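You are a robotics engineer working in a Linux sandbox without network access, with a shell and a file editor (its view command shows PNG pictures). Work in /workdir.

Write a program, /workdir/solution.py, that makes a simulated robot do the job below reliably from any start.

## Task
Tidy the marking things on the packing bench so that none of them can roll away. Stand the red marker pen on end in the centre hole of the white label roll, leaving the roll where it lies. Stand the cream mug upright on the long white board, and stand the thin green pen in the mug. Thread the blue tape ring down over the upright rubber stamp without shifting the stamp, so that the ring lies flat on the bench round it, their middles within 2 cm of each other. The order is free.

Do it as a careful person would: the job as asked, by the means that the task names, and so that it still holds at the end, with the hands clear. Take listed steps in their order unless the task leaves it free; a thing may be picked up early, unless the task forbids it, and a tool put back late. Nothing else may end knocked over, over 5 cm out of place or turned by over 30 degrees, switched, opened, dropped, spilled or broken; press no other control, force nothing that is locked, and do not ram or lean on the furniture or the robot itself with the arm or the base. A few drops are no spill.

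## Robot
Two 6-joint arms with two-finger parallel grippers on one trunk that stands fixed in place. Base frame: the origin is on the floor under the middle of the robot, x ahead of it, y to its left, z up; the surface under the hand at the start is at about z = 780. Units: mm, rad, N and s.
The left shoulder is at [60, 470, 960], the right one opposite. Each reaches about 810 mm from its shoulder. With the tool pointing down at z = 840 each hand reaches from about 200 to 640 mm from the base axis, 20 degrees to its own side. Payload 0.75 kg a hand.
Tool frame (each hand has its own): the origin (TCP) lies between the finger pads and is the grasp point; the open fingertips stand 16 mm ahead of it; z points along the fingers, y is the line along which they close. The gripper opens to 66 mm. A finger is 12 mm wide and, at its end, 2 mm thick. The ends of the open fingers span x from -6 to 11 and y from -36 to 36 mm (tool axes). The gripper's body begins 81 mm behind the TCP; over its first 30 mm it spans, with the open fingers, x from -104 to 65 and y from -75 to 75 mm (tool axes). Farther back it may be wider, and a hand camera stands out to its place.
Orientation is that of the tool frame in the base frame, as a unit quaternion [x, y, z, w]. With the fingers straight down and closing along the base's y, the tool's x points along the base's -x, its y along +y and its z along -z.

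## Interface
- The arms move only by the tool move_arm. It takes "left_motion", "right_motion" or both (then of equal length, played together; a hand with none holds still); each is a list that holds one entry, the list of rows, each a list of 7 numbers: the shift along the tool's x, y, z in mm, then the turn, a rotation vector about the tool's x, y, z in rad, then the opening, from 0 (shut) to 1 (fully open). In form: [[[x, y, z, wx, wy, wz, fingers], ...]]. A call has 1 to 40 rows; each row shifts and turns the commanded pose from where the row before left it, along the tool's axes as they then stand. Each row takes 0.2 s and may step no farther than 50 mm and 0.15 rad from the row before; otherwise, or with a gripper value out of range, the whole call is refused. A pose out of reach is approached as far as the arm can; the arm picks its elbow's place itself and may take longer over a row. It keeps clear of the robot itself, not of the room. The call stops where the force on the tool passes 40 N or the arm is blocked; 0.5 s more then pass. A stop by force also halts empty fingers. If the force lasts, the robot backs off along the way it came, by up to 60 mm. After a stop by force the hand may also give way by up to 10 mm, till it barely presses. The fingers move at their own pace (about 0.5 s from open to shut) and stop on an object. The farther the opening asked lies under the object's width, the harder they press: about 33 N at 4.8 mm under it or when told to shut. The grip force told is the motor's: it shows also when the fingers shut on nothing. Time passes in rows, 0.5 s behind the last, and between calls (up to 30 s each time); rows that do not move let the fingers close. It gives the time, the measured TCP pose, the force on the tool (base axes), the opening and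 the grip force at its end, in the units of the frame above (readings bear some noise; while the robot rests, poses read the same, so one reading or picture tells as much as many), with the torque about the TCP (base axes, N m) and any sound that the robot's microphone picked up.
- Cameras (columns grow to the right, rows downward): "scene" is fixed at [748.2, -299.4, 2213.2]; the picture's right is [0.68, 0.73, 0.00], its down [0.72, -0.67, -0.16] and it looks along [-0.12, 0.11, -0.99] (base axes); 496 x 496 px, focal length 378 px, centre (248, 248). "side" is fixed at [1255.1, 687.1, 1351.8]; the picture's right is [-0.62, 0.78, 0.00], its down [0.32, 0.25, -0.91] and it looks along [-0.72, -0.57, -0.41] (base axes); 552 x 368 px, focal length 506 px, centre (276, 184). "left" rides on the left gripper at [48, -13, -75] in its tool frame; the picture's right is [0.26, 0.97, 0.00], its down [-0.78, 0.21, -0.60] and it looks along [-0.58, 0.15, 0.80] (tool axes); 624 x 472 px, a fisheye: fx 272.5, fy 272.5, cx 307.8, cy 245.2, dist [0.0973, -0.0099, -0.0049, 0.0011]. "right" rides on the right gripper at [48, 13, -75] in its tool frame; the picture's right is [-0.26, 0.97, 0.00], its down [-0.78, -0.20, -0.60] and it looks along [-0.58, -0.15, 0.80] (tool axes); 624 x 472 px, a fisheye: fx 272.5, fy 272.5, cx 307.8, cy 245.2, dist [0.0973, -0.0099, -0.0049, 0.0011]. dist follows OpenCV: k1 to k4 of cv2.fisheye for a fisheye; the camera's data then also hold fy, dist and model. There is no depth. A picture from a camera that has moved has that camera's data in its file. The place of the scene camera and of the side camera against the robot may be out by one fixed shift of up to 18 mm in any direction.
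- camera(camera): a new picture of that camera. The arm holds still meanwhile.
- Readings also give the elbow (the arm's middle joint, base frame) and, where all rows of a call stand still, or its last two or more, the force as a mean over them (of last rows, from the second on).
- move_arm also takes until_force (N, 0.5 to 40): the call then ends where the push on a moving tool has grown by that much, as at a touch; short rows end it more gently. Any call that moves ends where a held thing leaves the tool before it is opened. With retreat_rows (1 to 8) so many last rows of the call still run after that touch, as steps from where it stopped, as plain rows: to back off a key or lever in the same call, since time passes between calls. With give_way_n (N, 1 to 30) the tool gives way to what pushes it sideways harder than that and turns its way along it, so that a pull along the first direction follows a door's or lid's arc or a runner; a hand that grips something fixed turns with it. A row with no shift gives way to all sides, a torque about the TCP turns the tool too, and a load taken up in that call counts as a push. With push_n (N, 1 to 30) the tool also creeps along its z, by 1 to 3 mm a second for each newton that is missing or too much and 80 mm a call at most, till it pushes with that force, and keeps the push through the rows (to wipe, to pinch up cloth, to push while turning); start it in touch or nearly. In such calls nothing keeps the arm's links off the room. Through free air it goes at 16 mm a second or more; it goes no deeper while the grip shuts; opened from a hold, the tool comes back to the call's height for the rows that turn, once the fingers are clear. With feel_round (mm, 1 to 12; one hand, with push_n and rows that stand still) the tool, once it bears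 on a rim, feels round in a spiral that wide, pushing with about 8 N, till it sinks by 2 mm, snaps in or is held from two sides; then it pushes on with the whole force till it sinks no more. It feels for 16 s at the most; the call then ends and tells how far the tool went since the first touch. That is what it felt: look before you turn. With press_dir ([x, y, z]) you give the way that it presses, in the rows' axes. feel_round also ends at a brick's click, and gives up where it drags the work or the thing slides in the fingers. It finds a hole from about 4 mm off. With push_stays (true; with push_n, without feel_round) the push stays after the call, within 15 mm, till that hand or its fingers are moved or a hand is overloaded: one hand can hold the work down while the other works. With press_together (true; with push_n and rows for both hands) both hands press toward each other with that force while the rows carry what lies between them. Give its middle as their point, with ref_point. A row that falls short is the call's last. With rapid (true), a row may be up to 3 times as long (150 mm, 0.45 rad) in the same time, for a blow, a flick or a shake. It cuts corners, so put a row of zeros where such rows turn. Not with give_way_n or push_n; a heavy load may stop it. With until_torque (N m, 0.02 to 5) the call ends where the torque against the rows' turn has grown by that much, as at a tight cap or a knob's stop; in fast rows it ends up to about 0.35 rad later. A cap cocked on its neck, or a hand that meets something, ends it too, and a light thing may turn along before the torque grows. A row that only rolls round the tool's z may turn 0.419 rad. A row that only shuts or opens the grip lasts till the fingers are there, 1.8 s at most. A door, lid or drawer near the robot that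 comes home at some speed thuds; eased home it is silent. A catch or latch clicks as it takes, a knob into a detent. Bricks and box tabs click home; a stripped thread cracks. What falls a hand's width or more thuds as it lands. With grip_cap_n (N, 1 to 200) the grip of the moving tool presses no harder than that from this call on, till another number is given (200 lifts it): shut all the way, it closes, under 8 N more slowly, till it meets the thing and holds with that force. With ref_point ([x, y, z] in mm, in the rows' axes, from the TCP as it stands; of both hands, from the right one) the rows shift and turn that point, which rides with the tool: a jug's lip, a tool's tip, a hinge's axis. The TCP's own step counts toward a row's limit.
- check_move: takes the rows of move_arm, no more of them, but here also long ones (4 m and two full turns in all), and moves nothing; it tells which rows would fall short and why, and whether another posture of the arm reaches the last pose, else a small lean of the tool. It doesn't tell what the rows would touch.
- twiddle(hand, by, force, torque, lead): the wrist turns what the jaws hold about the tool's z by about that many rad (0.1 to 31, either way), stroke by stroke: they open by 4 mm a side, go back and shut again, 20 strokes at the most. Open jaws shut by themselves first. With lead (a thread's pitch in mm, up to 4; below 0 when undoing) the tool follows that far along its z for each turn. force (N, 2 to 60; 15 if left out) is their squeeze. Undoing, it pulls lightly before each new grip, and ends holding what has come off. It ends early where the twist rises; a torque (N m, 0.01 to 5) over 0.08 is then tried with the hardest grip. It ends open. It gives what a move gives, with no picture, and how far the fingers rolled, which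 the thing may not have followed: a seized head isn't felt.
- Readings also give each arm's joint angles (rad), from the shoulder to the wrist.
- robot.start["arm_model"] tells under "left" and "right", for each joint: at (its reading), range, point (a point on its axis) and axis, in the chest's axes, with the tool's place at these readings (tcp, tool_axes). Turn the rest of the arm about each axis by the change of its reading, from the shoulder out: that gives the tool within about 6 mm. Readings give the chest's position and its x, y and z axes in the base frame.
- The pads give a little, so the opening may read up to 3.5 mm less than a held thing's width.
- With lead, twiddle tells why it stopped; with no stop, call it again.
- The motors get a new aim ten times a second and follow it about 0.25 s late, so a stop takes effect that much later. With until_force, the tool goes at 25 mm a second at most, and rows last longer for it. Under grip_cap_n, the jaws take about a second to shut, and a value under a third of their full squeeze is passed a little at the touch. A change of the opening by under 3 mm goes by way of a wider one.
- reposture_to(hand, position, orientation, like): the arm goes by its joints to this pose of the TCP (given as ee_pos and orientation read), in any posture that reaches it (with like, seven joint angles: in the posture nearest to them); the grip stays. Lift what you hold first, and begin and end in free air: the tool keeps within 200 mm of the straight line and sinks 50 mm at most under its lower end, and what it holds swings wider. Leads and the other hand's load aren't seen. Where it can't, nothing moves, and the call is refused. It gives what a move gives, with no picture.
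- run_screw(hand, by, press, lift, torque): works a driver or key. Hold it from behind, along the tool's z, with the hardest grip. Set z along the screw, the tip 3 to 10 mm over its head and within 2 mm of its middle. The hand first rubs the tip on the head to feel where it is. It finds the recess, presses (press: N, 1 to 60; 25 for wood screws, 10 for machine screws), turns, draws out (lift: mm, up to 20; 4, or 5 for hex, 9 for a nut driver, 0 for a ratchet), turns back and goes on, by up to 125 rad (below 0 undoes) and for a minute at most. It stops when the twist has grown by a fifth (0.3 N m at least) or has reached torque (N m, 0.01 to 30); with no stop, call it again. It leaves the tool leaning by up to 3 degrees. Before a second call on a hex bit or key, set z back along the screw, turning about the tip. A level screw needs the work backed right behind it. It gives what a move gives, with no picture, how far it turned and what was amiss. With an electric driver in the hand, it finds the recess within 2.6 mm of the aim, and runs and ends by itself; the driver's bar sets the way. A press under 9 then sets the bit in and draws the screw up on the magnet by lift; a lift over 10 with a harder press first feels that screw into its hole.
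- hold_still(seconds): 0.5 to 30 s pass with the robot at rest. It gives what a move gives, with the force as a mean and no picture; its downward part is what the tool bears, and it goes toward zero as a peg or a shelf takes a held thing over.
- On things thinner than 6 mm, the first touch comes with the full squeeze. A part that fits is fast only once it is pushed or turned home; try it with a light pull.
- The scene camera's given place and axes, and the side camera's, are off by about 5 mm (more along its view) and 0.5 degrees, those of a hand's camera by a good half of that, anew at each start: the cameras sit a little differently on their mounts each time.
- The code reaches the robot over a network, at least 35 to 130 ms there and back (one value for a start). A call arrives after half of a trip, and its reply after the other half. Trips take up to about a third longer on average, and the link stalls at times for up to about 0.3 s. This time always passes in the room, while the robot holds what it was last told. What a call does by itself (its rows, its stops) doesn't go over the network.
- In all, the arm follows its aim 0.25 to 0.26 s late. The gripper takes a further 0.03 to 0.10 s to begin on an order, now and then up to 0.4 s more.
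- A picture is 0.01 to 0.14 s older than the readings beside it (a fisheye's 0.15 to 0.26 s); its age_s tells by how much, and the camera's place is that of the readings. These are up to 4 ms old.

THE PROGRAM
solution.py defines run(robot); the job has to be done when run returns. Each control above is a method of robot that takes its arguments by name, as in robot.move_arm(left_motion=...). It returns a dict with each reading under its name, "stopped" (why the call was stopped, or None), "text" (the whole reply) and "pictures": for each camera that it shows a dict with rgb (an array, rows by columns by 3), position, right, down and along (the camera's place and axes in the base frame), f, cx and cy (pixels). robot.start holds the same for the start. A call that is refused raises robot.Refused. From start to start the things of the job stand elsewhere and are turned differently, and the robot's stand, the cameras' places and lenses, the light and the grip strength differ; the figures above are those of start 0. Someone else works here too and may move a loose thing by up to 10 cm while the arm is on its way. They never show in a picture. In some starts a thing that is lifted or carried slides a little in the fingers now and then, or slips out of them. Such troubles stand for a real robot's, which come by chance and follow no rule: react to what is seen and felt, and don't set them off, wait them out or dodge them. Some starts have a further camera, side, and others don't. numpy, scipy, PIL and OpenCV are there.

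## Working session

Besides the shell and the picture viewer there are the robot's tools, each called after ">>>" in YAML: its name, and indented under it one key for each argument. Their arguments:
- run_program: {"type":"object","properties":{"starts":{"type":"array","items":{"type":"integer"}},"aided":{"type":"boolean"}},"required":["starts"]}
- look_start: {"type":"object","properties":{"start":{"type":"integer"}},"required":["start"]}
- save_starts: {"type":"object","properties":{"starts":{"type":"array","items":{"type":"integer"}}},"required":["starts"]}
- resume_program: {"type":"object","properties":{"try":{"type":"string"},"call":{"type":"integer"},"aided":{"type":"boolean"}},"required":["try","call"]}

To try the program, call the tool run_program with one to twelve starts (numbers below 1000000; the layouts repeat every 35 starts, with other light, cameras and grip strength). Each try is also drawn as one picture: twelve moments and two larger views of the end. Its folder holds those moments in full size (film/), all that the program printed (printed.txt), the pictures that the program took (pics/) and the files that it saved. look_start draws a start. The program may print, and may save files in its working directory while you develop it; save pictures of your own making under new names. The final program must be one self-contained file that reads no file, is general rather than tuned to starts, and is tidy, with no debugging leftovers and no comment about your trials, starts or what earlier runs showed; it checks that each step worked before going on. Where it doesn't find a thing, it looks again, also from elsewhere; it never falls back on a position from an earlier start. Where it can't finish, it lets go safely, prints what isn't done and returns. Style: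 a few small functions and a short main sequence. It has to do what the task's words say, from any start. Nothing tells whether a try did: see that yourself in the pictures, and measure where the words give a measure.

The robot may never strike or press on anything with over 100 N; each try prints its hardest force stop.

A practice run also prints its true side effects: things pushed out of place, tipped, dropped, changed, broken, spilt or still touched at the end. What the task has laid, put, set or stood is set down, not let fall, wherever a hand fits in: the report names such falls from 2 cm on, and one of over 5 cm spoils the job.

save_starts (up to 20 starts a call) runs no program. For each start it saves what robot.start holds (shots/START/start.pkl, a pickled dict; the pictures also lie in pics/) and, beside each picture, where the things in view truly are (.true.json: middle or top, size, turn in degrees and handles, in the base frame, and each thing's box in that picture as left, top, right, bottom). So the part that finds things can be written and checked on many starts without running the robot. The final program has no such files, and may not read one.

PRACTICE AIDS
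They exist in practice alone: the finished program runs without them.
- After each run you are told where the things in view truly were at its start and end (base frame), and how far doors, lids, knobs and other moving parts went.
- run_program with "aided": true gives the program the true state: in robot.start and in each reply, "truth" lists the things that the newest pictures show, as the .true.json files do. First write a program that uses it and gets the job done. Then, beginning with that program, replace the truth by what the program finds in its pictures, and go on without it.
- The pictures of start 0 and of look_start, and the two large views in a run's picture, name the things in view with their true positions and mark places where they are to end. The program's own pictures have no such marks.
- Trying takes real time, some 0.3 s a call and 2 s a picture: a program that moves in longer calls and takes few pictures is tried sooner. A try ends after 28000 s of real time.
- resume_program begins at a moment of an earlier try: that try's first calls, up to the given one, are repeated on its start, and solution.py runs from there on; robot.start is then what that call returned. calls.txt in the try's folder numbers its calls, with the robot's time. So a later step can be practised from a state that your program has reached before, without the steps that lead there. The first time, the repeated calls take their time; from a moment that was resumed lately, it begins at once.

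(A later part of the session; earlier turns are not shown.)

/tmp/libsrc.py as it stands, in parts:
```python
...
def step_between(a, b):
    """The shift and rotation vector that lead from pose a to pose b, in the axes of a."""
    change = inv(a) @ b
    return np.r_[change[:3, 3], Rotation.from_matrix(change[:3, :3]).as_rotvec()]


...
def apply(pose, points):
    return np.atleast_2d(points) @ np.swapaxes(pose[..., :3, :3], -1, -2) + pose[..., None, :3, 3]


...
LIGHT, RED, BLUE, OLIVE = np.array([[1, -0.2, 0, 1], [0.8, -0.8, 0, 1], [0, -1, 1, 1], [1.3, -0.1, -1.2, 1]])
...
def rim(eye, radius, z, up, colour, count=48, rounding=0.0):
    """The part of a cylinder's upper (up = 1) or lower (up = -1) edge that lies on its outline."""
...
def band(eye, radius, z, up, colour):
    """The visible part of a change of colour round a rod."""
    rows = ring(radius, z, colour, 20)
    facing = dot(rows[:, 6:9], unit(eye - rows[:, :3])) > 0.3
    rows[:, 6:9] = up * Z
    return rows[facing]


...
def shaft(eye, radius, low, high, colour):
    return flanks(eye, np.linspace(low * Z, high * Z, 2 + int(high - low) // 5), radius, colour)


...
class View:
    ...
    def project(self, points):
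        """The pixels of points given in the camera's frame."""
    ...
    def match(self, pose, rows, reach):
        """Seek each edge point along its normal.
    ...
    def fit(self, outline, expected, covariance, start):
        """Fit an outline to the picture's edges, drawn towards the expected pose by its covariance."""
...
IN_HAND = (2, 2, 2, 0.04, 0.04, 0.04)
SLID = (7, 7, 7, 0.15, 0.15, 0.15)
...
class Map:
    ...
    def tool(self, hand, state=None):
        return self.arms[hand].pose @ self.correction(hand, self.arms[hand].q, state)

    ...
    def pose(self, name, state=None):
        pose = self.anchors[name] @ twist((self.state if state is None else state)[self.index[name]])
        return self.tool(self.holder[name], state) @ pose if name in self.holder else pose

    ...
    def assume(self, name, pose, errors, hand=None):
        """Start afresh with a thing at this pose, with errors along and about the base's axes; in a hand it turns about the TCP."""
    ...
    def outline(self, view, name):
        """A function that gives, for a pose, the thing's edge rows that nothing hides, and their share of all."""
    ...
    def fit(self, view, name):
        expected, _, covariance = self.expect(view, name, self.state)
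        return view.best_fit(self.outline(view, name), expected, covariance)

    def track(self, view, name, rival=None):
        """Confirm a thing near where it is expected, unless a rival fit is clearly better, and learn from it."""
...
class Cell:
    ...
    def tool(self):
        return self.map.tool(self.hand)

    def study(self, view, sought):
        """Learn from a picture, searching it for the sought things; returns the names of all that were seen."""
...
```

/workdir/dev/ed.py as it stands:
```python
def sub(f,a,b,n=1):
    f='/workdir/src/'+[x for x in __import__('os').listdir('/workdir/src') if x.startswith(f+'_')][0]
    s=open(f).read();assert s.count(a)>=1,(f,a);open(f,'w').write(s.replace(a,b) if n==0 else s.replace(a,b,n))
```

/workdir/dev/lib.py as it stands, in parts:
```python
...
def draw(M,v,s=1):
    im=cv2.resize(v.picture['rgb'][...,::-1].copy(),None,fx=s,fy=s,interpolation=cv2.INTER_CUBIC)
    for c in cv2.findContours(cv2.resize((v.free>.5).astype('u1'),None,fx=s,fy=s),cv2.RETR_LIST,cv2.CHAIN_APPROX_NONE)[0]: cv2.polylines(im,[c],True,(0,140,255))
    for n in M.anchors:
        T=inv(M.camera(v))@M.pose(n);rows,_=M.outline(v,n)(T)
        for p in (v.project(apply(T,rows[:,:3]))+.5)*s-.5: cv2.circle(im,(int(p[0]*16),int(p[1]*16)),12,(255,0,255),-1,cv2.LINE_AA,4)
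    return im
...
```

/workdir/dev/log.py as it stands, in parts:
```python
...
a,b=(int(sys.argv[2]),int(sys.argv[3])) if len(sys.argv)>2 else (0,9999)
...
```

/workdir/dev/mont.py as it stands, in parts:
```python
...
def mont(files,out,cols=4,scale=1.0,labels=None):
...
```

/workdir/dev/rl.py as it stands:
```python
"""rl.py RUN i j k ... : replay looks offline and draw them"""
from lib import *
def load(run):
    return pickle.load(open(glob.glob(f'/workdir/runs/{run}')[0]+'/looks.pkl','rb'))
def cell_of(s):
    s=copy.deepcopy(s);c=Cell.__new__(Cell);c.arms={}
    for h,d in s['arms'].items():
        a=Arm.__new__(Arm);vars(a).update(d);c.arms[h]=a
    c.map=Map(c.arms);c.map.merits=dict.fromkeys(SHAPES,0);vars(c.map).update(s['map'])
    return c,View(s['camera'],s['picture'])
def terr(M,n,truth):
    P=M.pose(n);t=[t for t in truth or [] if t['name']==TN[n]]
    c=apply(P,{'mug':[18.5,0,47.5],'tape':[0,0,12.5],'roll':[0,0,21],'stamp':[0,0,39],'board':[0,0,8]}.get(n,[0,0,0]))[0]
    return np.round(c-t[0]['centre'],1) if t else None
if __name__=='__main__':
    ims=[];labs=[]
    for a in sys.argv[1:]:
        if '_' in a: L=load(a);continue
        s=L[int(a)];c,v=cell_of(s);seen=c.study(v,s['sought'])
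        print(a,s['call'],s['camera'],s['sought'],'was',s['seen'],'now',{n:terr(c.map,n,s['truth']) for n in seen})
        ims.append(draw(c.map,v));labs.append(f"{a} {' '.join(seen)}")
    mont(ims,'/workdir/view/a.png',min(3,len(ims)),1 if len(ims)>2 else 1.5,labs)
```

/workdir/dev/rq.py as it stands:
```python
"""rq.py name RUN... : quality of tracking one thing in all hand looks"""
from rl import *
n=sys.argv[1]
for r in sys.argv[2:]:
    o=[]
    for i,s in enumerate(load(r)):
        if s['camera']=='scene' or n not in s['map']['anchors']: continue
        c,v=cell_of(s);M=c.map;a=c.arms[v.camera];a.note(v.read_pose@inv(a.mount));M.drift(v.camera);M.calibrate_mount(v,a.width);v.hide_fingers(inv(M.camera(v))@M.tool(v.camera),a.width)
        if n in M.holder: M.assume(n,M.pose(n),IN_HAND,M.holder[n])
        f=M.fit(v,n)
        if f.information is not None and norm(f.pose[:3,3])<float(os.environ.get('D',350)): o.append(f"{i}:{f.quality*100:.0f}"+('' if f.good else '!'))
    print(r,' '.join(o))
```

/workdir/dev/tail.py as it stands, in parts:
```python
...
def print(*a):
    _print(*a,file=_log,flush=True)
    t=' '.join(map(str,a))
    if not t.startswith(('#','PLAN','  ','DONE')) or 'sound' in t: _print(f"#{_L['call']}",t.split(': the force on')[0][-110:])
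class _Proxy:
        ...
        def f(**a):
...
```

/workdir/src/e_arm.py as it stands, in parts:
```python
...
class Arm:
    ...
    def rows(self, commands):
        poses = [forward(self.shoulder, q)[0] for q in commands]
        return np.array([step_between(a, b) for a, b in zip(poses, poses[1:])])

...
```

```bash
cd /workdir && python3 dev/log.py 026_start72 3 48 | grep -v "approach\|PLAN none" | cut -c1-165; python3 dev/log.py 024_start46 3 20 | grep -v "approach\|PLAN none" | cut -c1-165; python3 dev/log.py 026_start44 13 20 | cut -c1-165; grep -l "left the tool" runs/*/log.txt; python3 dev/log.py 026_start52 20 45 | grep -v "PLAN none" | cut -c1-165
```

```text
#3 LOOK3 left ['mug'] f1.0 mug q0.89 [4.9 0.2 0.7] tilt 0/0
PLAN left board 6.14 lean -35 [-0.43 0.33 1.92 -0.52 1.29 2.4] grip [-36. 0. 90.] -> [743. 246. 892.] -50 [-0.3 0.92 0.9 -0.16 0.46 0.2] 4.3s
#5 LOOK4 left [] f0.75 mug q0.88 [-1.6 2.5 0.9] tilt 0/0
#7 LOOK5 left [] f0.78 mug q0.85 [-1.8 3. 1.] tilt 0/0
#10 LOOK6 left [] f0.87 mug q0.89 [-2.6 3.1 1.1] tilt 0/0
#11 l pick/grip p[311,246,871] F[0,0,6] w=6.3 
#12 l pick/rise/move p[312,246,895] F[0,1,-14] w=6.3  miss [0.3 1.1 -5.2]
#13 LOOK7 left [] fNone mug* q0.91 [-3.1 4. 0.8] tilt 4/2
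PLAN left board 4.43 lean -35 [-0.43 0.28 1.91 -0.52 1.34 2.29] grip [-34. -4. 92.] -> [732. 233. 892.] -45 [-0.33 0.94 0.82 -0.06 0.6 0.09] 0.0s
#14 l place/lower/travel p[400,237,897] F[16,-6,-4] w=0.0 stopped in row 9 (left hand): the held thing left the tool; the commanded pose is now the measured one 
While trying to stand the mug on the board: the left arm stopped in row 9 (left hand): the held thing left the tool; the commanded pose is now the measured one
#15 l empty_hand/let_go/grip p[398,238,897] F[15,-6,-4] w=27.9 
#16 l empty_hand/let_go/rise/move p[394,237,952] F[2,0,-8] w=27.9  miss [-4.2 -0.2 5.2]
DONE? mug False
#17 l prepare/prepare/insp/travel p[338,249,1062] F[12,-10,4] w=27.9 
#18 LOOK8 left ['mug'] f0.85 mug q0.9 [-3. 2.6 0.7] tilt 0/0|board q0.98 [1.6 9.4 -1.] tilt 0/0 
#19 l prepare/prepare/insp/travel p[276,235,1060] F[9,-12,4] w=27.9 
#20 LOOK9 left ['mug'] f0.67 mug q0.9 [-3.2 3.1 0.9] tilt 0/0|board q1.0 [1.2 9.4 -0.9] tilt 0/0 
PLAN left board 5.55 lean -30 [-0.46 0.34 1.88 -0.48 1.24 2.32] grip [-36. 0. 89.] -> [729. 236. 891.] -45 [-0.33 0.91 0.87 -0.08 0.57 0.1] 3.7s
#22 LOOK10 left [] fNone mug q0.82 [-3.8 3.3 0.9] tilt 0/0
#24 LOOK11 left [] fNone 
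#26 l prepare/prepare/insp/travel p[273,257,1065] F[9,-9,6] w=35.9 
#27 LOOK12 left ['mug'] f0.78 mug q0.91 [-3.3 4.5 0.6] tilt 0/0
#28 l prepare/prepare/insp/travel p[358,210,1058] F[-11,9,-8] w=35.9 
#29 LOOK13 left ['mug'] f0.62 mug q0.92 [-3. 4.7 0.9] tilt 0/0
PLAN left board 5.42 lean -30 [-0.48 0.16 2.16 -0.76 0.66 1.56] grip [18. 31. 89.] -> [709. 211. 891.] -45 [-0.31 0.9 0.91 -0.41 0.62 0.57] 3.8s
#31 LOOK14 left [] f0.82 mug q0.88 [-3.9 5. 0.9] tilt 0/0|board q0.94 [0.3 10. -1.] tilt 0/0
#33 LOOK15 left [] f0.75 mug q0.95 [-4. 5.1 0.9] tilt 1/0|board q0.94 [0.2 10.1 -0.9] tilt 0/0 
#35 LOOK16 left [] f0.65 mug q0.84 [-4.1 5.1 0.9] tilt 1/0|board q0.95 [0.1 10.3 -0.9] tilt 0/0 
#36 l pick/grip p[360,214,872] F[4,-1,8] w=4.8 
#37 l pick/rise/move p[361,215,898] F[1,0,-14] w=4.8  miss [0.3 1.2 -2.5]
#38 LOOK17 left [] fNone mug* q0.88 [-4.5 5.8 -3.] tilt 3/0|board q1.0 [0.1 10.3 -0.9] tilt 0/0
PLAN left board 4.42 lean -30 [-0.49 0.1 2.13 -0.68 0.71 1.39] grip [20. 32. 90.] -> [705. 211. 891.] -45 [-0.32 0.88 0.93 -0.4 0.61 0.56] 0.0s
#39 l place/lower/travel p[684,209,915] F[-25,7,-1] w=4.8 
#40 LOOK18 left [] fNone mug* q0.92 [-3.6 9.8 -1.5] tilt 16/13|board q0.96 [0.2 10.2 -0.9] tilt 0/0 
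#41 l place/lower/move p[708,198,896] F[-20,7,3] w=4.6  miss [0.5 -2.2 6.]
#42 LOOK19 left [] fNone mug* q0.84 [-3. 10.7 -1.2] tilt 19/16|board q0.97 [0.3 10.2 -0.9] tilt 0/0 
#43 l place/let_go/grip p[709,198,897] F[-18,6,1] w=27.7 
#44 l place/let_go/rise/move p[710,198,956] F[29,-9,0] w=27.7  miss [1.2 0.5 5.1]
#45 l insp/travel p[648,275,1039] F[23,-7,2] w=27.7 
#46 LOOK20 left [] f1.0 mug q0.87 [-1.3 11.9 -1.5] tilt 2/0|board q0.9 [0.4 11.3 -0.9] tilt 0/0 
DONE? mug True
#47 l prepare/prepare/insp/travel p[315,27,971] F[1,-1,3] w=27.7 
#48 LOOK21 left ['pen'] f0.93 mug q0.74 [-1.1 12. -1.6] tilt 2/0|pen q0.91 [2.5 2.9 -0.3] tilt 90/0 
PLAN left mug 1.68 lean 15 [-0.93 0.78 1.29 -0.27 1.16 -1.16] grip [-9. 0. -44.] -> [733. 221. 916.] -82 [-0.5 0.95 1.11 2.03 0.65 -2.23] 0.7s
#3 LOOK3 left ['mug'] f1.0 mug q0.82 [-6.4 4.6 0.7] tilt 0/0|board q1.0 [-6.4 3.6 -1.] tilt 0/0 
PLAN left board 2.3 lean -30 [-0.71 0.38 1.82 0.44 1.3 -2.39] grip [-28. -23. 89.] -> [628. 131. 885.] -30 [-0.54 0.86 0.89 0. 0.87 -0.] 1.9s
#5 LOOK4 left [] f0.98 mug q0.94 [-7. 3.6 0.7] tilt 0/0 
#7 LOOK5 left [] f1.0 mug q0.99 [-7.3 2.6 0.8] tilt 0/0 
#9 LOOK6 left [] f0.72 mug q0.94 [-6.8 2.2 0.8] tilt 0/0 
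#10 l pick/grip p[391,293,872] F[5,-4,8] w=4.7 
#11 l pick/rise/move p[390,293,896] F[-2,2,-7] w=3.5  miss [-0.6 0.3 -3.5]
#12 LOOK7 left [] f1.0 mug* q0.73 [-8.5 1.4 22.9] tilt 3/4 
PLAN left board 1.94 lean -32 [-0.73 0.37 1.74 0.47 1.39 -2.28] grip [-24. -20. 89.] -> [631. 134. 885.] -30 [-0.53 0.87 0.87 -0.01 0.88 0.01] 0.0s
#13 l place/lower/travel p[586,149,903] F[25,-15,-2] w=0.0 stopped in row 21 (left hand): the held thing left the tool; the commanded pose is now the measured one 
While trying to stand the mug on the board: the left arm stopped in row 21 (left hand): the held thing left the tool; the commanded pose is now the measured one
#14 l empty_hand/let_go/grip p[585,149,903] F[18,-12,-2] w=28.1 
#15 l empty_hand/let_go/rise/move p[584,150,960] F[-5,4,-8] w=28.1  miss [-1.8 1. 10.7]
DONE? mug False
#16 l prepare/prepare/insp/travel p[539,240,1041] F[21,-9,4] w=28.1 
#17 LOOK8 left ['mug'] f0.95 mug q0.91 [-10.5 2.6 0.7] tilt 0/0|board q0.99 [-7.9 3.9 -1.1] tilt 0/0
#18 l prepare/prepare/insp/travel p[513,235,1046] F[22,-8,6] w=28.1 
#19 LOOK9 left ['mug'] f0.98 mug q0.86 [-10.6 3.1 0.9] tilt 0/0|board q0.96 [-8.4 4.3 -1.2] tilt 0/0
PLAN left board 1.49 lean -30 [-0.56 0.47 1.65 -0.41 0.57 0.74] grip [-34. 12. 89.] -> [618. 137. 885.] -30 [-0.49 0.82 0.96 -0.2 0.87 0.39] 0.6s
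#13 LOOK7 left [] f0.58 mug* q1.0 [4.2 -0.9 0.1] tilt 1/1 
PLAN left board 5.79 lean -37 [-0.53 0.16 2.09 0.49 1.38 -2.54] grip [-32. -13. 90.] -> [687. 95. 893.] -50 [-0.57 0.99 0.76 0.19 0.53 -0.25] 0.0s
#14 l place/lower/travel p[664,109,903] F[-13,10,-1] w=6.0 
#15 LOOK8 left [] fNone mug* q0.96 [5.3 1.1 2.5] tilt 13/11|board q1.0 [3.3 -0.9 -0.9] tilt 0/0 
#16 l place/lower/move p[684,95,891] F[-6,3,3] w=6.0  miss [2.7 -1.5 7.7]
#17 LOOK9 left [] f0.58 mug* q0.97 [5.7 0.7 1.7] tilt 16/14|board q1.0 [3.6 -0.9 -0.9] tilt 0/0 
#18 l place/let_go/grip p[685,94,894] F[-18,14,1] w=27.8 
#19 l place/let_go/rise/move p[685,94,947] F[0,0,-10] w=27.8  miss [0.4 -0.6 3.8]
#20 l insp/travel p[612,178,1031] F[22,-12,4] w=27.8 
runs/013_start14/log.txt
runs/017_start37/log.txt
runs/020_start14/log.txt
runs/021_start9/log.txt
runs/024_start46/log.txt
runs/026_start72/log.txt
#20 LOOK10 left [] f0.98 mug q0.9 [4.6 4.5 0.] tilt 2/0|board q0.97 [4. -0. -1.] tilt 0/0 
DONE? mug True
#21 l prepare/prepare/insp/travel p[284,43,977] F[3,-3,4] w=28.0 
#22 LOOK11 left ['pen'] f1.0 pen q0.98 [3.9 -1.2 -0.1] tilt 90/0 
PLAN left mug 1.94 lean -10 [-1.2 0.5 1.8 0.18 0.71 -0.87] grip [-11. 0. 45.] -> [728. 257. 918.] 87 [-0.14 0.94 1.2 -2.14 0.78 -0.78] 0.9s
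#23 l pick/approach/travel p[236,74,881] F[7,-18,-3] w=33.9 
#24 LOOK12 left [] f1.0 pen q0.74 [4.3 -0.6 -0.1] tilt 90/0 
#25 l pick/approach/settle/move p[245,73,828] F[1,-3,6] w=33.9  miss [0.2 0.3 1.3]
#26 LOOK13 left [] f1.0 
#27 l pick/approach/move p[244,72,864] F[0,1,-11] w=33.9  miss [-0.2 0.6 -2.4]
#28 l prepare/prepare/insp/travel p[315,66,978] F[-15,16,-6] w=33.9 
#29 LOOK14 left ['pen'] f0.9 mug q0.71 [3.4 4.3 -0.] tilt 2/0|pen q1.0 [3.9 -0. -0.1] tilt 90/0 
PLAN left mug 1.94 lean -10 [-1.2 0.5 1.81 0.18 0.71 -0.87] grip [-11. 0. 45.] -> [732. 253. 919.] 81 [-0.15 0.92 1.16 -1.99 0.69 -0.93] 1.2s
#30 l pick/approach/travel p[236,76,880] F[7,-15,-5] w=33.9 
#31 LOOK15 left [] f1.0 pen q0.69 [4.1 -0.2 -0.1] tilt 90/0 
#32 l pick/approach/settle/move p[244,74,827] F[-1,0,6] w=33.9  miss [-0.9 1.6 -0.7]
#33 LOOK16 left [] f1.0 
#34 l pick/approach/move p[246,73,864] F[0,2,-11] w=33.9  miss [1.3 1.3 -2.3]
#35 l prepare/prepare/insp/travel p[312,64,977] F[-12,15,-5] w=33.9 
#36 LOOK17 left ['pen'] f0.87 mug q0.71 [3.1 4.1 0.] tilt 1/0|pen q0.91 [4. 0. -0.1] tilt 90/0 
PLAN left mug 1.94 lean -10 [-1.2 0.5 1.81 0.18 0.71 -0.87] grip [-11. 0. 45.] -> [732. 252. 920.] 81 [-0.15 0.92 1.16 -1.99 0.68 -0.93] 1.1s
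#37 l pick/approach/travel p[237,78,880] F[8,-18,-2] w=33.9 
#38 LOOK18 left [] f1.0 pen q0.75 [4.1 -0. -0.2] tilt 90/0 
#39 l pick/approach/settle/move p[244,73,828] F[1,-3,6] w=33.9  miss [-0.6 -0.2 1.1]
#40 LOOK19 left [] f1.0 pen q0.64 [4.3 -0.1 -0.2] tilt 90/0 
#41 l pick/approach/move p[247,73,798] F[0,0,14] w=33.6  miss [0.6 -1. 3.5]
#42 LOOK20 left [] f1.0 
#43 l pick/grip p[246,71,798] F[-6,7,9] w=8.1 
#44 l pick/rise/move p[246,72,821] F[-2,2,-11] w=8.1  miss [0.1 1.7 -6.1]
#45 LOOK21 left [] fNone pen* q0.95 [5.6 0.3 -1.8] tilt 91/4 
PLAN left mug 0.49 lean -6 [-1.16 0.45 1.78 0.09 0.82 -0.84] grip [-13. 0. 45.] -> [731. 254. 920.] 82 [-0.15 0.91 1.17 -2. 0.69 -0.89] 0.0s
```

```bash
cd /workdir && for r in runs/02[1246]_*; do python3 dev/log.py $(basename $r) | grep -B9 -A1 "mug\*" | grep "pick/grip\|pick/rise\|mug\*\|PLAN left board.*0.0s" | sed 's/.*w=\([0-9.]*\).*/w\1/; s/.*mug\* q\([0-9.]*\) \[[^ ]* [^ ]* \([^]]*\)\] tilt \([0-9/]*\).*/(q\1 dz\2 \3)/; s/PLAN.*lean \([-0-9]*\).*/L\1/' | tr '\n' ' '; echo ${r:5}; done; cd dev;  python3 rl.py 024_start46 6 7 021_start9 15 026_start52 12 13 20 >/dev/null && python3 -c "
import cv2;im=cv2.imread('/workdir/view/a.png');cv2.imwrite('/workdir/view/a.png',__import__('numpy').vstack([im[:330],im[472:802]]))"
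```

```text
w5.2 w5.3 (q0.99 dz-1.5 2/1) L-29 (q0.87 dz-4.3 1/1) (q0.85 dz-1.4 0/1) (q0.93 dz-0.9 1/0) 021_start12
w5.9 w5.9 (q0.91 dz1.2 2/2) L-35 (q0.89 dz-4.8 4/3) (q0.9 dz-5.1 4/3) (q0.83 dz-4.6 5/4) 021_start13
w6.2 w6.2 (q0.92 dz1.1 4/2) L-30 (q0.81 dz3.4 21/19) (q0.77 dz2.4 19/17) (q0.76 dz2.3 19/16) 021_start37
w5.4 w5.4 (q0.97 dz0.8 1/1) L-33 (q0.96 dz0.7 2/1) (q0.92 dz1.7 1/2) (q0.91 dz1.2 2/1) 021_start6
w4.3 w4.3 (q0.89 dz1. 4/2) L-32 (q0.92 dz-3. 8/6) (q0.91 dz-2. 8/6) (q0.93 dz-3.1 9/7) 021_start8
w6.2 w6.2 (q1.0 dz-0.4 1/1) L-38 w6.8 w4.6 (q0.74 dz20.9 6/7) L-36 (q0.77 dz19.9 11/6) (q0.77 dz16.5 12/8) (q0.82 dz13.7 10/5) 021_start9
w6.1 w6.1 (q0.96 dz-0.4 2/1) L-30 (q0.91 dz1.6 4/1) (q0.74 dz2.8 3/1) (q0.69 dz1. 1/0) 022_start15
w6.2 w6.0 (q0.93 dz-0.7 3/2) L-28 (q0.93 dz-6.3 3/2) (q0.88 dz-6.1 3/2) (q0.84 dz-6.3 4/3) 022_start16
w5.0 w5.0 (q0.83 dz0.3 3/0) L-35 (q0.61 dz9.1 11/15) (q0.88 dz1.1 16/15) (q0.91 dz-0.2 16/14) 022_start18
w5.7 w5.7 (q0.93 dz-0.5 2/1) L-33 (q0.92 dz1.4 7/5) (q0.87 dz3.2 7/5) (q0.87 dz2.8 7/5) 022_start35
022_start36
w3.7 w3.7 (q1.0 dz0.6 1/1) L-18 (q0.83 dz-1.5 1/2) (q0.85 dz-2.1 1/2) (q0.9 dz-1.2 1/1) 022_start38
w5.5 w5.5 (q0.98 dz1.4 2/2) L-36 (q0.96 dz1.3 1/2) (q0.95 dz3. 2/2) (q0.9 dz2.4 1/1) 022_start39
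w5.5 w5.5 (q0.97 dz1.5 3/1) L-38 (q0.94 dz-0.4 1/3) (q0.94 dz1. 2/1) (q0.96 dz2. 3/1) 022_start40
w5.8 w5.8 (q0.84 dz0.4 2/2) L-31 (q0.7 dz-3.1 2/1) (q0.71 dz-3.6 3/2) (q0.78 dz-3.2 3/2) 024_start36
w5.1 w3.9 (q0.91 dz3. 2/2) L-33 (q0.9 dz1. 2/2) (q0.91 dz1.4 2/2) (q0.88 dz1.1 2/1) 024_start41
w4.8 w4.6 (q0.9 dz-0.6 2/1) L-29 (q0.85 dz-1. 12/9) (q0.81 dz-0.9 11/9) (q0.82 dz-0.7 11/9) 024_start42
w6.2 w6.2 (q0.82 dz0.5 3/2) L-35 (q0.88 dz-1.3 5/4) (q0.91 dz0.5 5/4) (q0.87 dz-0.7 6/5) 024_start43
w6.2 w6.0 (q0.98 dz-0.6 2/2) L-38 (q0.97 dz1.1 14/12) w7.7 w6.2 (q0.94 dz-0.7 10/9) L-45 (q0.94 dz0.4 14/12) (q0.95 dz0.9 14/12) (q0.92 dz0.8 13/11) 024_start44
w5.6 w5.4 (q0.97 dz0.9 2/2) L-35 (q0.96 dz1.6 2/2) (q0.91 dz1.6 2/2) (q0.92 dz1.5 2/1) 024_start45
w4.7 w3.5 (q0.73 dz22.9 3/4) L-32 w5.3 w5.3 (q0.86 dz1.4 2/1) L-30 (q0.86 dz1.4 2/0) (q0.87 dz1.1 2/1) (q0.91 dz1. 2/1) 024_start46
w5.2 w5.2 (q1.0 dz-0.5 2/2) L-23 (q0.86 dz1.8 2/2) (q0.9 dz1.4 1/1) (q0.9 dz2.2 2/1) 024_start47
w6.0 w6.0 (q0.95 dz0.3 3/3) L-35 (q0.82 dz-4. 3/2) (q0.81 dz-4.9 3/2) (q0.88 dz-3.9 4/2) 024_start48
w5.9 w3.6 (q0.67 dz17.6 3/5) L-30 (q0.7 dz19.7 3/6) (q0.96 dz3.5 5/6) (q0.97 dz2.2 1/1) 024_start49
w6.0 w6.0 (q1.0 dz0.1 1/1) L-37 (q0.96 dz2.5 13/11) (q0.97 dz1.7 16/14) 026_start44
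w5.5 w5.5 (q0.95 dz-1.4 3/2) L-30 (q0.92 dz-2. 6/5) (q0.91 dz-2.5 6/5) 026_start50
w5.6 w5.3 (q0.97 dz-1. 2/2) L-29 (q0.83 dz-8.5 3/2) (q0.84 dz-9.2 2/1) 026_start51
w5.9 w5.9 (q1.0 dz-0.7 3/2) L-35 (q0.95 dz-1.1 16/14) (q0.93 dz-0.3 18/16) 026_start52
w5.9 w5.7 (q0.94 dz-0. 2/2) L-38 (q0.9 dz1.6 8/5) (q0.89 dz1.6 8/6) 026_start53
w6.1 w6.0 (q0.93 dz-1.5 2/2) L-34 (q0.7 dz1.6 12/10) (q0.7 dz1.6 13/11) 026_start54
w6.3 w6.3 (q0.91 dz0.8 4/2) L-35 w4.8 w4.8 (q0.88 dz-3. 3/0) L-30 (q0.92 dz-1.5 16/13) (q0.84 dz-1.2 19/16) 026_start72
w6.5 w6.3 (q0.98 dz1.4 4/2) L-36 (q0.89 dz2. 17/14) (q0.94 dz1.8 20/17) 026_start79
```

View /workdir/view/a.png

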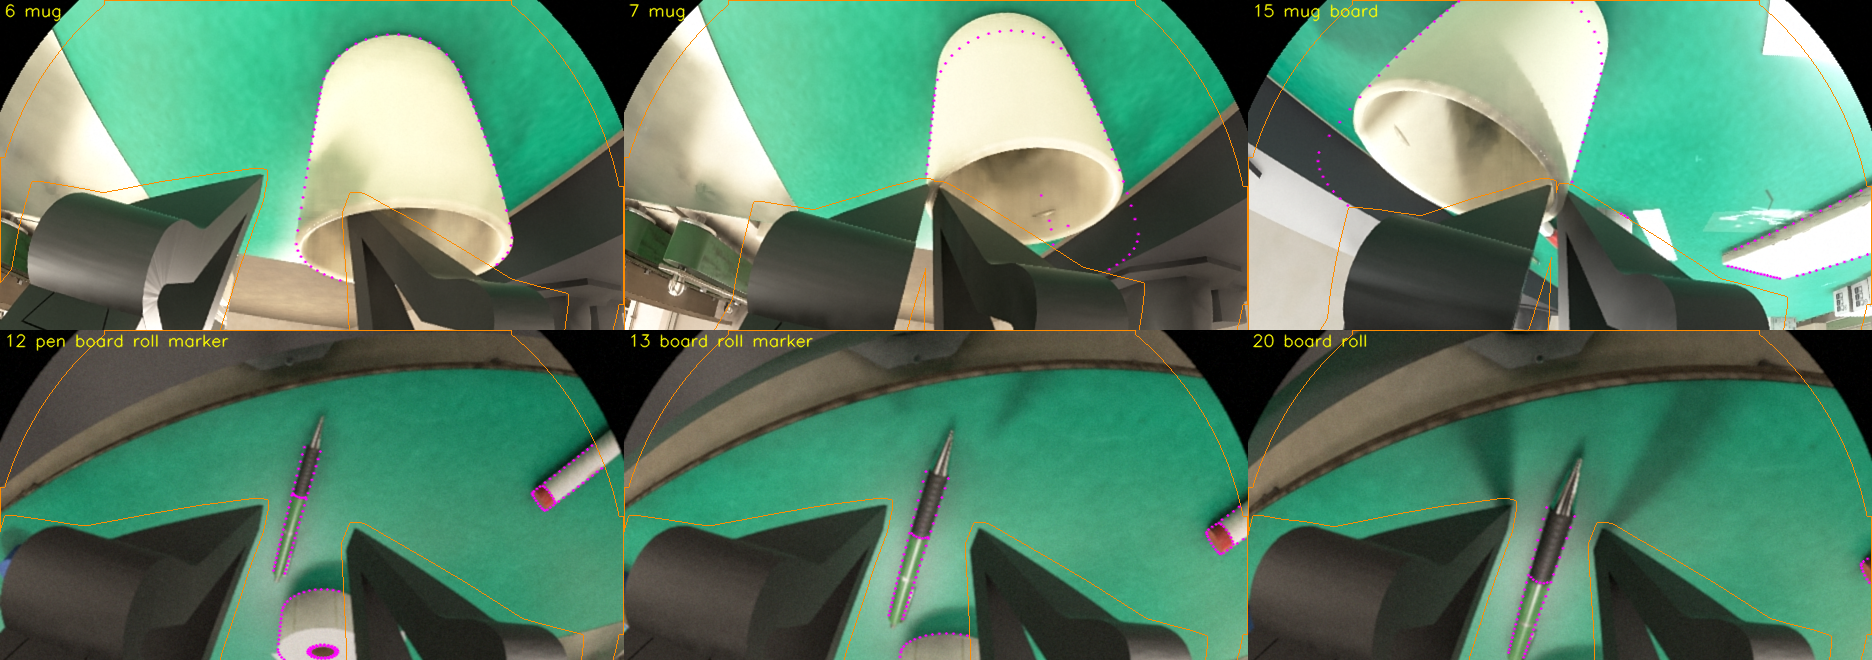

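```bash
cd /workdir/dev && cat > res.py <<'E'
from rl import *
L=load(sys.argv[1]);n=sys.argv[2];ims=[]
for i in sys.argv[3:]:
    s=L[int(i)];c,v=cell_of(s);c.study(v,[]);M=c.map;f=M.fit(v,n);rows,sh=M.outline(v,n)(f.pose)
    o,sl,fo,pl=v.match(f.pose,rows,2.5)
    print(i,f.quality,sh,' '.join(f"{r[2]:.0f}:"+(f"{a:.1f}" if b else '-')+('' if p else '*') for r,a,b,p in zip(rows,o,fo,pl)))
    x,y=v.project(apply(f.pose,rows[:,:3])).mean(0)*4;ims.append(cv2.getRectSubPix(draw(M,v,4),(360,760),(float(x),float(y))))
mont(ims,'/workdir/view/a.png',4,1,['']*len(ims))
E
python3 res.py 026_start52 pen 12 13 20; D=250 timeout 500 python3 rq.py pen $(cd ../runs; ls -d 02[46]_*)
```

```text
12 0.7254901960784313 0.8181818181818182 -57:-1.8* -52:-1.7* -47:-1.5* -42:-1.6* -37:-1.7* -32:-1.3* -27:0.5 -22:0.8 -17:- -12:-2.7 -7:-0.1 -2:-0.7 2:-0.2 7:-0.2 12:-0.7 17:-0.2 22:-0.2 27:-0.9 32:-0.0 37:-0.1 42:-0.8 47:-1.0 52:-1.1 -57:0.3 -52:- -47:-0.3 -42:-1.4 -37:0.1 -32:- -27:-0.2 -22:-0.3 -17:-0.6 -12:-1.4 -7:-0.2 -2:-1.1 2:-0.4 7:-0.1 12:-0.4 17:-0.1 22:-0.5 27:-0.2 32:-1.4 37:-1.4 42:-0.8 47:-1.8 52:- 20:0.0 20:0.6 20:- 20:0.9 20:0.1 20:-0.4 20:- 20:-0.4
13 0.5384615384615384 0.8153846153846154 -57:1.9 -52:1.9 -47:-1.3* -42:-1.4* -37:-1.1* -32:2.3 -27:1.5 -22:0.7 -17:-0.2* -12:- -7:- -2:- 2:-0.5 7:- 12:-0.5 17:0.4 22:-0.6 27:-1.5 32:0.0 37:-1.0 42:-0.2 47:-0.8 52:-1.5 -57:0.1 -52:-0.0 -47:0.3 -42:0.9 -37:-0.5 -32:- -27:- -22:- -17:-1.1 -12:0.7* -7:-0.2 -2:- 2:- 7:- 12:- 17:- 22:-0.5 27:- 32:-1.4 37:-2.0 42:-1.6 47:-2.0 52:-2.1 20:2.0 20:0.1 20:-0.3 20:0.2 20:-0.0 20:-0.1 20:0.7
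20 0.5544554455445545 0.8125 -57:1.3 -52:1.9 -47:2.0 -42:2.2 -37:1.8 -32:1.6 -27:2.4 -22:0.8 -17:-0.7 -12:-1.7 -7:-1.0 -2:-0.1 2:- 7:-0.1 12:-0.7 17:-0.1 22:- 27:-0.4* 32:-0.3* 37:-0.1* 42:-0.5* 47:0.0* 52:-0.1 -57:1.1 -52:1.4 -47:-0.3 -42:- -37:- -32:- -27:0.3 -22:0.4 -17:-2.3 -12:-1.1 -7:- -2:- 2:0.2* 7:- 12:- 17:- 22:-0.6* 27:-1.5* 32:-1.4* 37:-2.4* 42:- 47:-* 52:-* 20:2.2 20:-1.2 20:0.5 20:0.0 20:- 20:0.7
024_start36 14:84 15:78 16:86 17:88 18:83 20:83 21:93 22:94
024_start41 13:91 14:78 15:76 16:85 17:78 19:79 20:90
024_start42 13:96 14:96 15:91 16:96 17:96 19:98 20:92 21:93
024_start43 17:92 18:90 19:91 20:97 21:76 23:87 24:91
024_start44 20:94 21:91 22:93 23:97 24:80 26:77 27:74
024_start45 13:93 14:95 15:80 16:90 17:100 19:93 20:98 21:95
024_start46 19:96 20:89 21:94 22:96 23:92 24:92 25:96 27:93 28:84 29:88 30:90 31:82 33:82 34:95
024_start47 17:92 18:96 19:97 22:96 23:95 24:91 49:61!
024_start48 14:84 15:85 16:88 17:85 18:77 20:75 21:96
024_start49 13:94 14:92 15:84 16:91 17:82 19:77 20:87 21:87
026_start44 12:92 13:91 14:88 15:94 16:89 18:75 19:79
026_start50 12:91 13:93 14:75 15:95 16:33! 17:43! 18:32! 25:96 26:93 27:81
026_start51 13:94 14:93 15:88 16:97 17:84 19:90 20:82 21:94 44:68
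026_start52 12:74 13:52! 15:71 16:42! 18:75 19:64 20:55! 21:95 22:100 23:98 24:98 25:87
026_start53 12:93 13:90 14:84 15:91 16:89 18:86 19:81
026_start54 12:84 13:82 14:90 15:94 16:89 18:88 19:82
026_start72 22:84 23:78 24:76 25:84 26:79 28:79 29:90
026_start79 12:94 13:96 14:88 15:97 16:91 18:89 19:82
```

View /workdir/view/a.png

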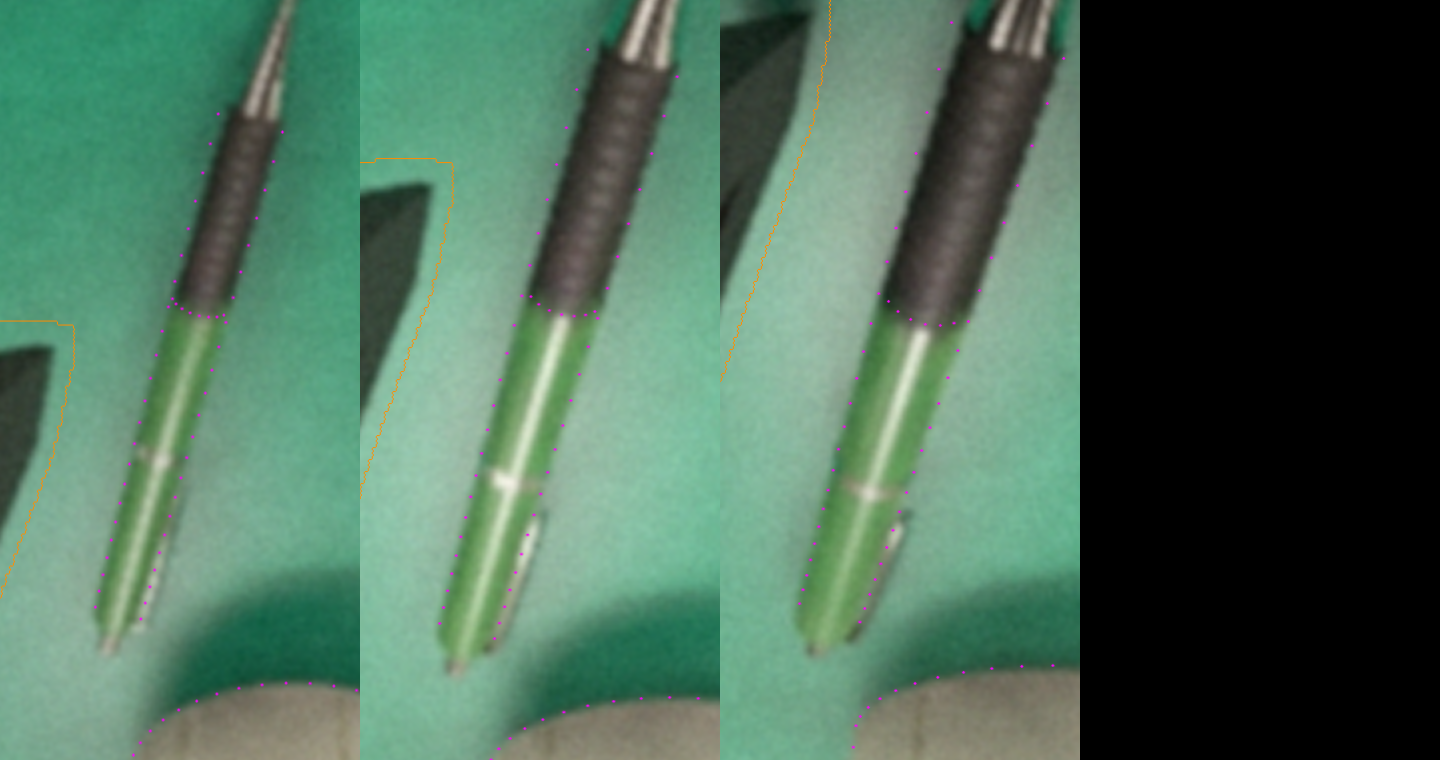

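```bash
cd /workdir/dev && cat > /tmp/e.py <<'E'
from ed import sub
sub('b','''LIGHT, RED, BLUE, OLIVE = np.array([[1, -0.2, 0, 1], [0.8, -0.8, 0, 1], [0, -1, 1, 1], [1.3, -0.1, -1.2, 1]])
BROWN, DARK = np.array([[0.8, 0, -0.8, 0], [-0.5, -0.5, 0, 0]])''','''LIGHT, RED, BLUE, GREY = np.array([[1, -0.2, 0, 1], [0.8, -0.8, 0, 1], [0, -1, 1, 1], [1.0, -0.5, -0.8, 1]])
OLIVE, BROWN, DARK = np.array([[0.9, 0.6, -1.5, 1], [0.8, 0, -0.8, 0], [-0.5, -0.5, 0, 0]])''')
sub('b','''shaft(eye, 5, -57, 52, OLIVE), shaft(eye, 1.8, -68, -64, OLIVE), rim(eye, 1.6, -70.3, -1, OLIVE, 8),
                     band(eye, 5, 20, -1, DARK), shaft(eye, 3.2, 57, 58, OLIVE)]''','''shaft(eye, 4.9, -57, 17, OLIVE), shaft(eye, 1.8, -68, -64, GREY), rim(eye, 1.6, -70.3, -1, GREY, 8),
                     band(eye, 4.8, 20, -1, DARK), shaft(eye, 4.6, 23, 48, GREY), shaft(eye, 3.0, 57, 58, GREY)]''')
sub('d','''        for errors in (IN_HAND, SLID):
            self.assume(name, self.pose(name), errors, self.holder[name])
            if view.camera == self.holder[name] and self.track(view, name):
                return True
        return False
''','''        if view.camera != self.holder[name]:
            return False

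        def quality(errors):
            self.assume(name, self.pose(name), errors, view.camera)
            return self.fit(view, name).quality - 0.008 * norm(errors)
        if quality(IN_HAND) < 0.85:
            quality(max((IN_HAND, SLID_DOWN, SLID), key=quality))
        return self.track(view, name)
''')
sub('d','SLID = (7','SLID_DOWN = (3, 3, 13, 0.05, 0.05, 0.05)\nSLID = (7')
E
PYTHONPATH=. python3 /tmp/e.py
cat > t_held.py <<'E'
from rl import *
for r in sys.argv[1:]:
    o=[]
    for i,s in enumerate(load(r)):
        for n in s['map']['holder']:
            if s['camera']=='scene': continue
            c,v=cell_of(s);M=c.map;h=M.holder[n];A=inv(M.tool(h))@M.pose(n);seen=c.study(v,[]);B=inv(M.tool(h))@M.pose(n)
            d=step_between(inv(A),inv(B));e=terr(M,n,s['truth'])
            o.append(f"{n[:3] if n!=globals().get('last') else ''}{norm(d[:3]):.0f}"+('' if n in seen else '!')+(f'[{i}:z{e[2]:.0f}]' if e is not None and abs(e[2])>7 else ''));last=n
    print(r,' '.join(o),flush=True)
E
(D=250 timeout 500 python3 rq.py pen $(cd ../runs; ls -d 026_* 024_start4[1-5]) > /tmp/a & timeout 550 python3 t_held.py 021_start9 $(cd ../runs; ls -d 02[46]_*) >/tmp/b; wait); cat /tmp/a /tmp/b
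```

```text
024_start41 13:95 14:93 15:92 16:88 17:84 19:81 20:91
024_start42 13:95 14:93 15:93 16:96 17:96 19:100 20:95 21:93
024_start43 17:92 18:94 19:99 20:94 21:82 23:87 24:88
024_start44 20:98 21:95 22:93 23:100 24:82 26:75 27:79
024_start45 13:89 14:93 15:84 16:90 17:93 19:95 20:95 21:97
026_start44 12:100 13:100 14:88 15:94 16:75 18:76 19:79
026_start50 12:89 13:88 14:91 15:95 16:33! 17:44! 18:34! 25:95 26:96 27:92
026_start51 13:96 14:89 15:89 16:97 17:87 19:85 20:79 21:89 44:67!
026_start52 12:95 13:94 15:94 16:92 18:94 19:94 20:87 21:92 22:98 23:98 24:98 25:84
026_start53 12:98 13:92 14:93 15:94 16:94 18:94 19:81
026_start54 12:96 13:91 14:90 15:97 16:91 18:91 19:85
026_start72 22:87 23:81 24:85 25:84 26:83 28:86 29:94
026_start79 12:98 13:100 14:95 15:94 16:89 18:92 19:85
021_start9 mug2 18 4[16:z20] 18 15 pen3 1[25:z-7] 2[27:z-7] 1 0! tap2 0 0 0 0 0 mar2 2 0 0 0 0 0
024_start36 mug1 0 0 0 pen2 1 1 3 1 tap4 0 0 0 0 0 mar1 0 0 0 0 1
024_start41 mug9 2 1 1 pen5 1 1 2 0! tap1 0 0 0 0 0 mar3 2 0 0 0
024_start42 mug1 1 0 1 pen1 2 2 1 0 tap1 0 0 0 0 0 mar2 0 0 0 0 0
024_start43 mug2 1 0 0 pen2 1 0 0 0! tap1 0 0 0 0 0 mar1 0 1 0 0 1
024_start44 mug1 1 1 1 0 0 pen5 2 1 2 0! tap1 0 0 0 0 0 mar2 0 0 0 1 0 0 0 1
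024_start45 mug1 1 1 0 pen2 0 2 2 1 tap1 0 0 0 0 0 mar1 0 0 0 0 0
024_start46 mug20 2 0 0 0 pen2 0 1 0 2 1 0 2 0! tap1 0 0 0 0 0 mar2 0 0 0 1
024_start47 mug0 0 0 0 pen0![20:z25] 0! 0! 0! 0! 1 tap1 0 0 0 0 0 mar2 0 0 0 0 0
024_start48 mug2 1 0 0 pen3 2 1 2 0! tap2 0 0 0 0 0 mar3 0 0 0 2 0
024_start49 mug18 16 16 1 pen2 2 1 2 1 tap0 0 0 0 0 0 mar3 0 1 0 1
026_start44 mug2 1 0 pen4 15[16:z-8] 18 2[19:z-10] 0! tap0 0 0 0 0 0 mar2 0 0 0 1 1 1 1 1 1
026_start50 mug2 2 0 pen3 0! 0! 0! 0![19:z-20] 0! 0! 0! 0! 0! tap1 0 0 0 0 0 mar1 1 0 0 0 2
026_start51 mug2 2[8:z-8] 0[10:z-9] pen2 1 0 1 0 tap1 0 0 0 0 0 mar2 0 1 1 0 1
026_start52 mug1 1 0 pen2 1 0 0 1 tap1 0 0 0 0 0 mar3 0 0 0 2 1 0 0 0 2
026_start53 mug1 1 1 pen3 1 2 1 0! tap1 0 0 0 0 0 mar2 0 0 0 0 0
026_start54 mug3 0 1 pen3 0 1 2 0! tap3 0 0 0 0 0 mar2 0 1 1 0 1
026_start72 mug1 3 1 0 pen4 1 1 1 0! tap0 0 0 0 0 0 mar2 3 3 1 0 0
026_start79 mug1 0 0 pen3 0 1 2 0! tap1 0 0 0 0 0 mar1 0 0 0 2 0 0 0 1 1
```

```bash
cd /workdir; ls; wc -l src/*.py; cat build.sh
```

```text
build.sh
dev
pics
runs
shots
solution.py
src
src_v1
src_v2
src_v3
src_v4
src_v5
start0
view
  128 src/a_geom.py
  171 src/b_shapes.py
  179 src/c_view.py
  175 src/d_map.py
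   99 src/e_arm.py
  143 src/f_plan.py
  122 src/g_cell.py
  207 src/h_work.py
 1224 total
#!/bin/bash
cd /workdir; cat src/[a-z]_*.py > solution.py; [ "$1" = final ] || cat dev/tail.py >> solution.py; python3 -c "import ast;ast.parse(open('/workdir/solution.py').read())"; wc -l solution.py
```

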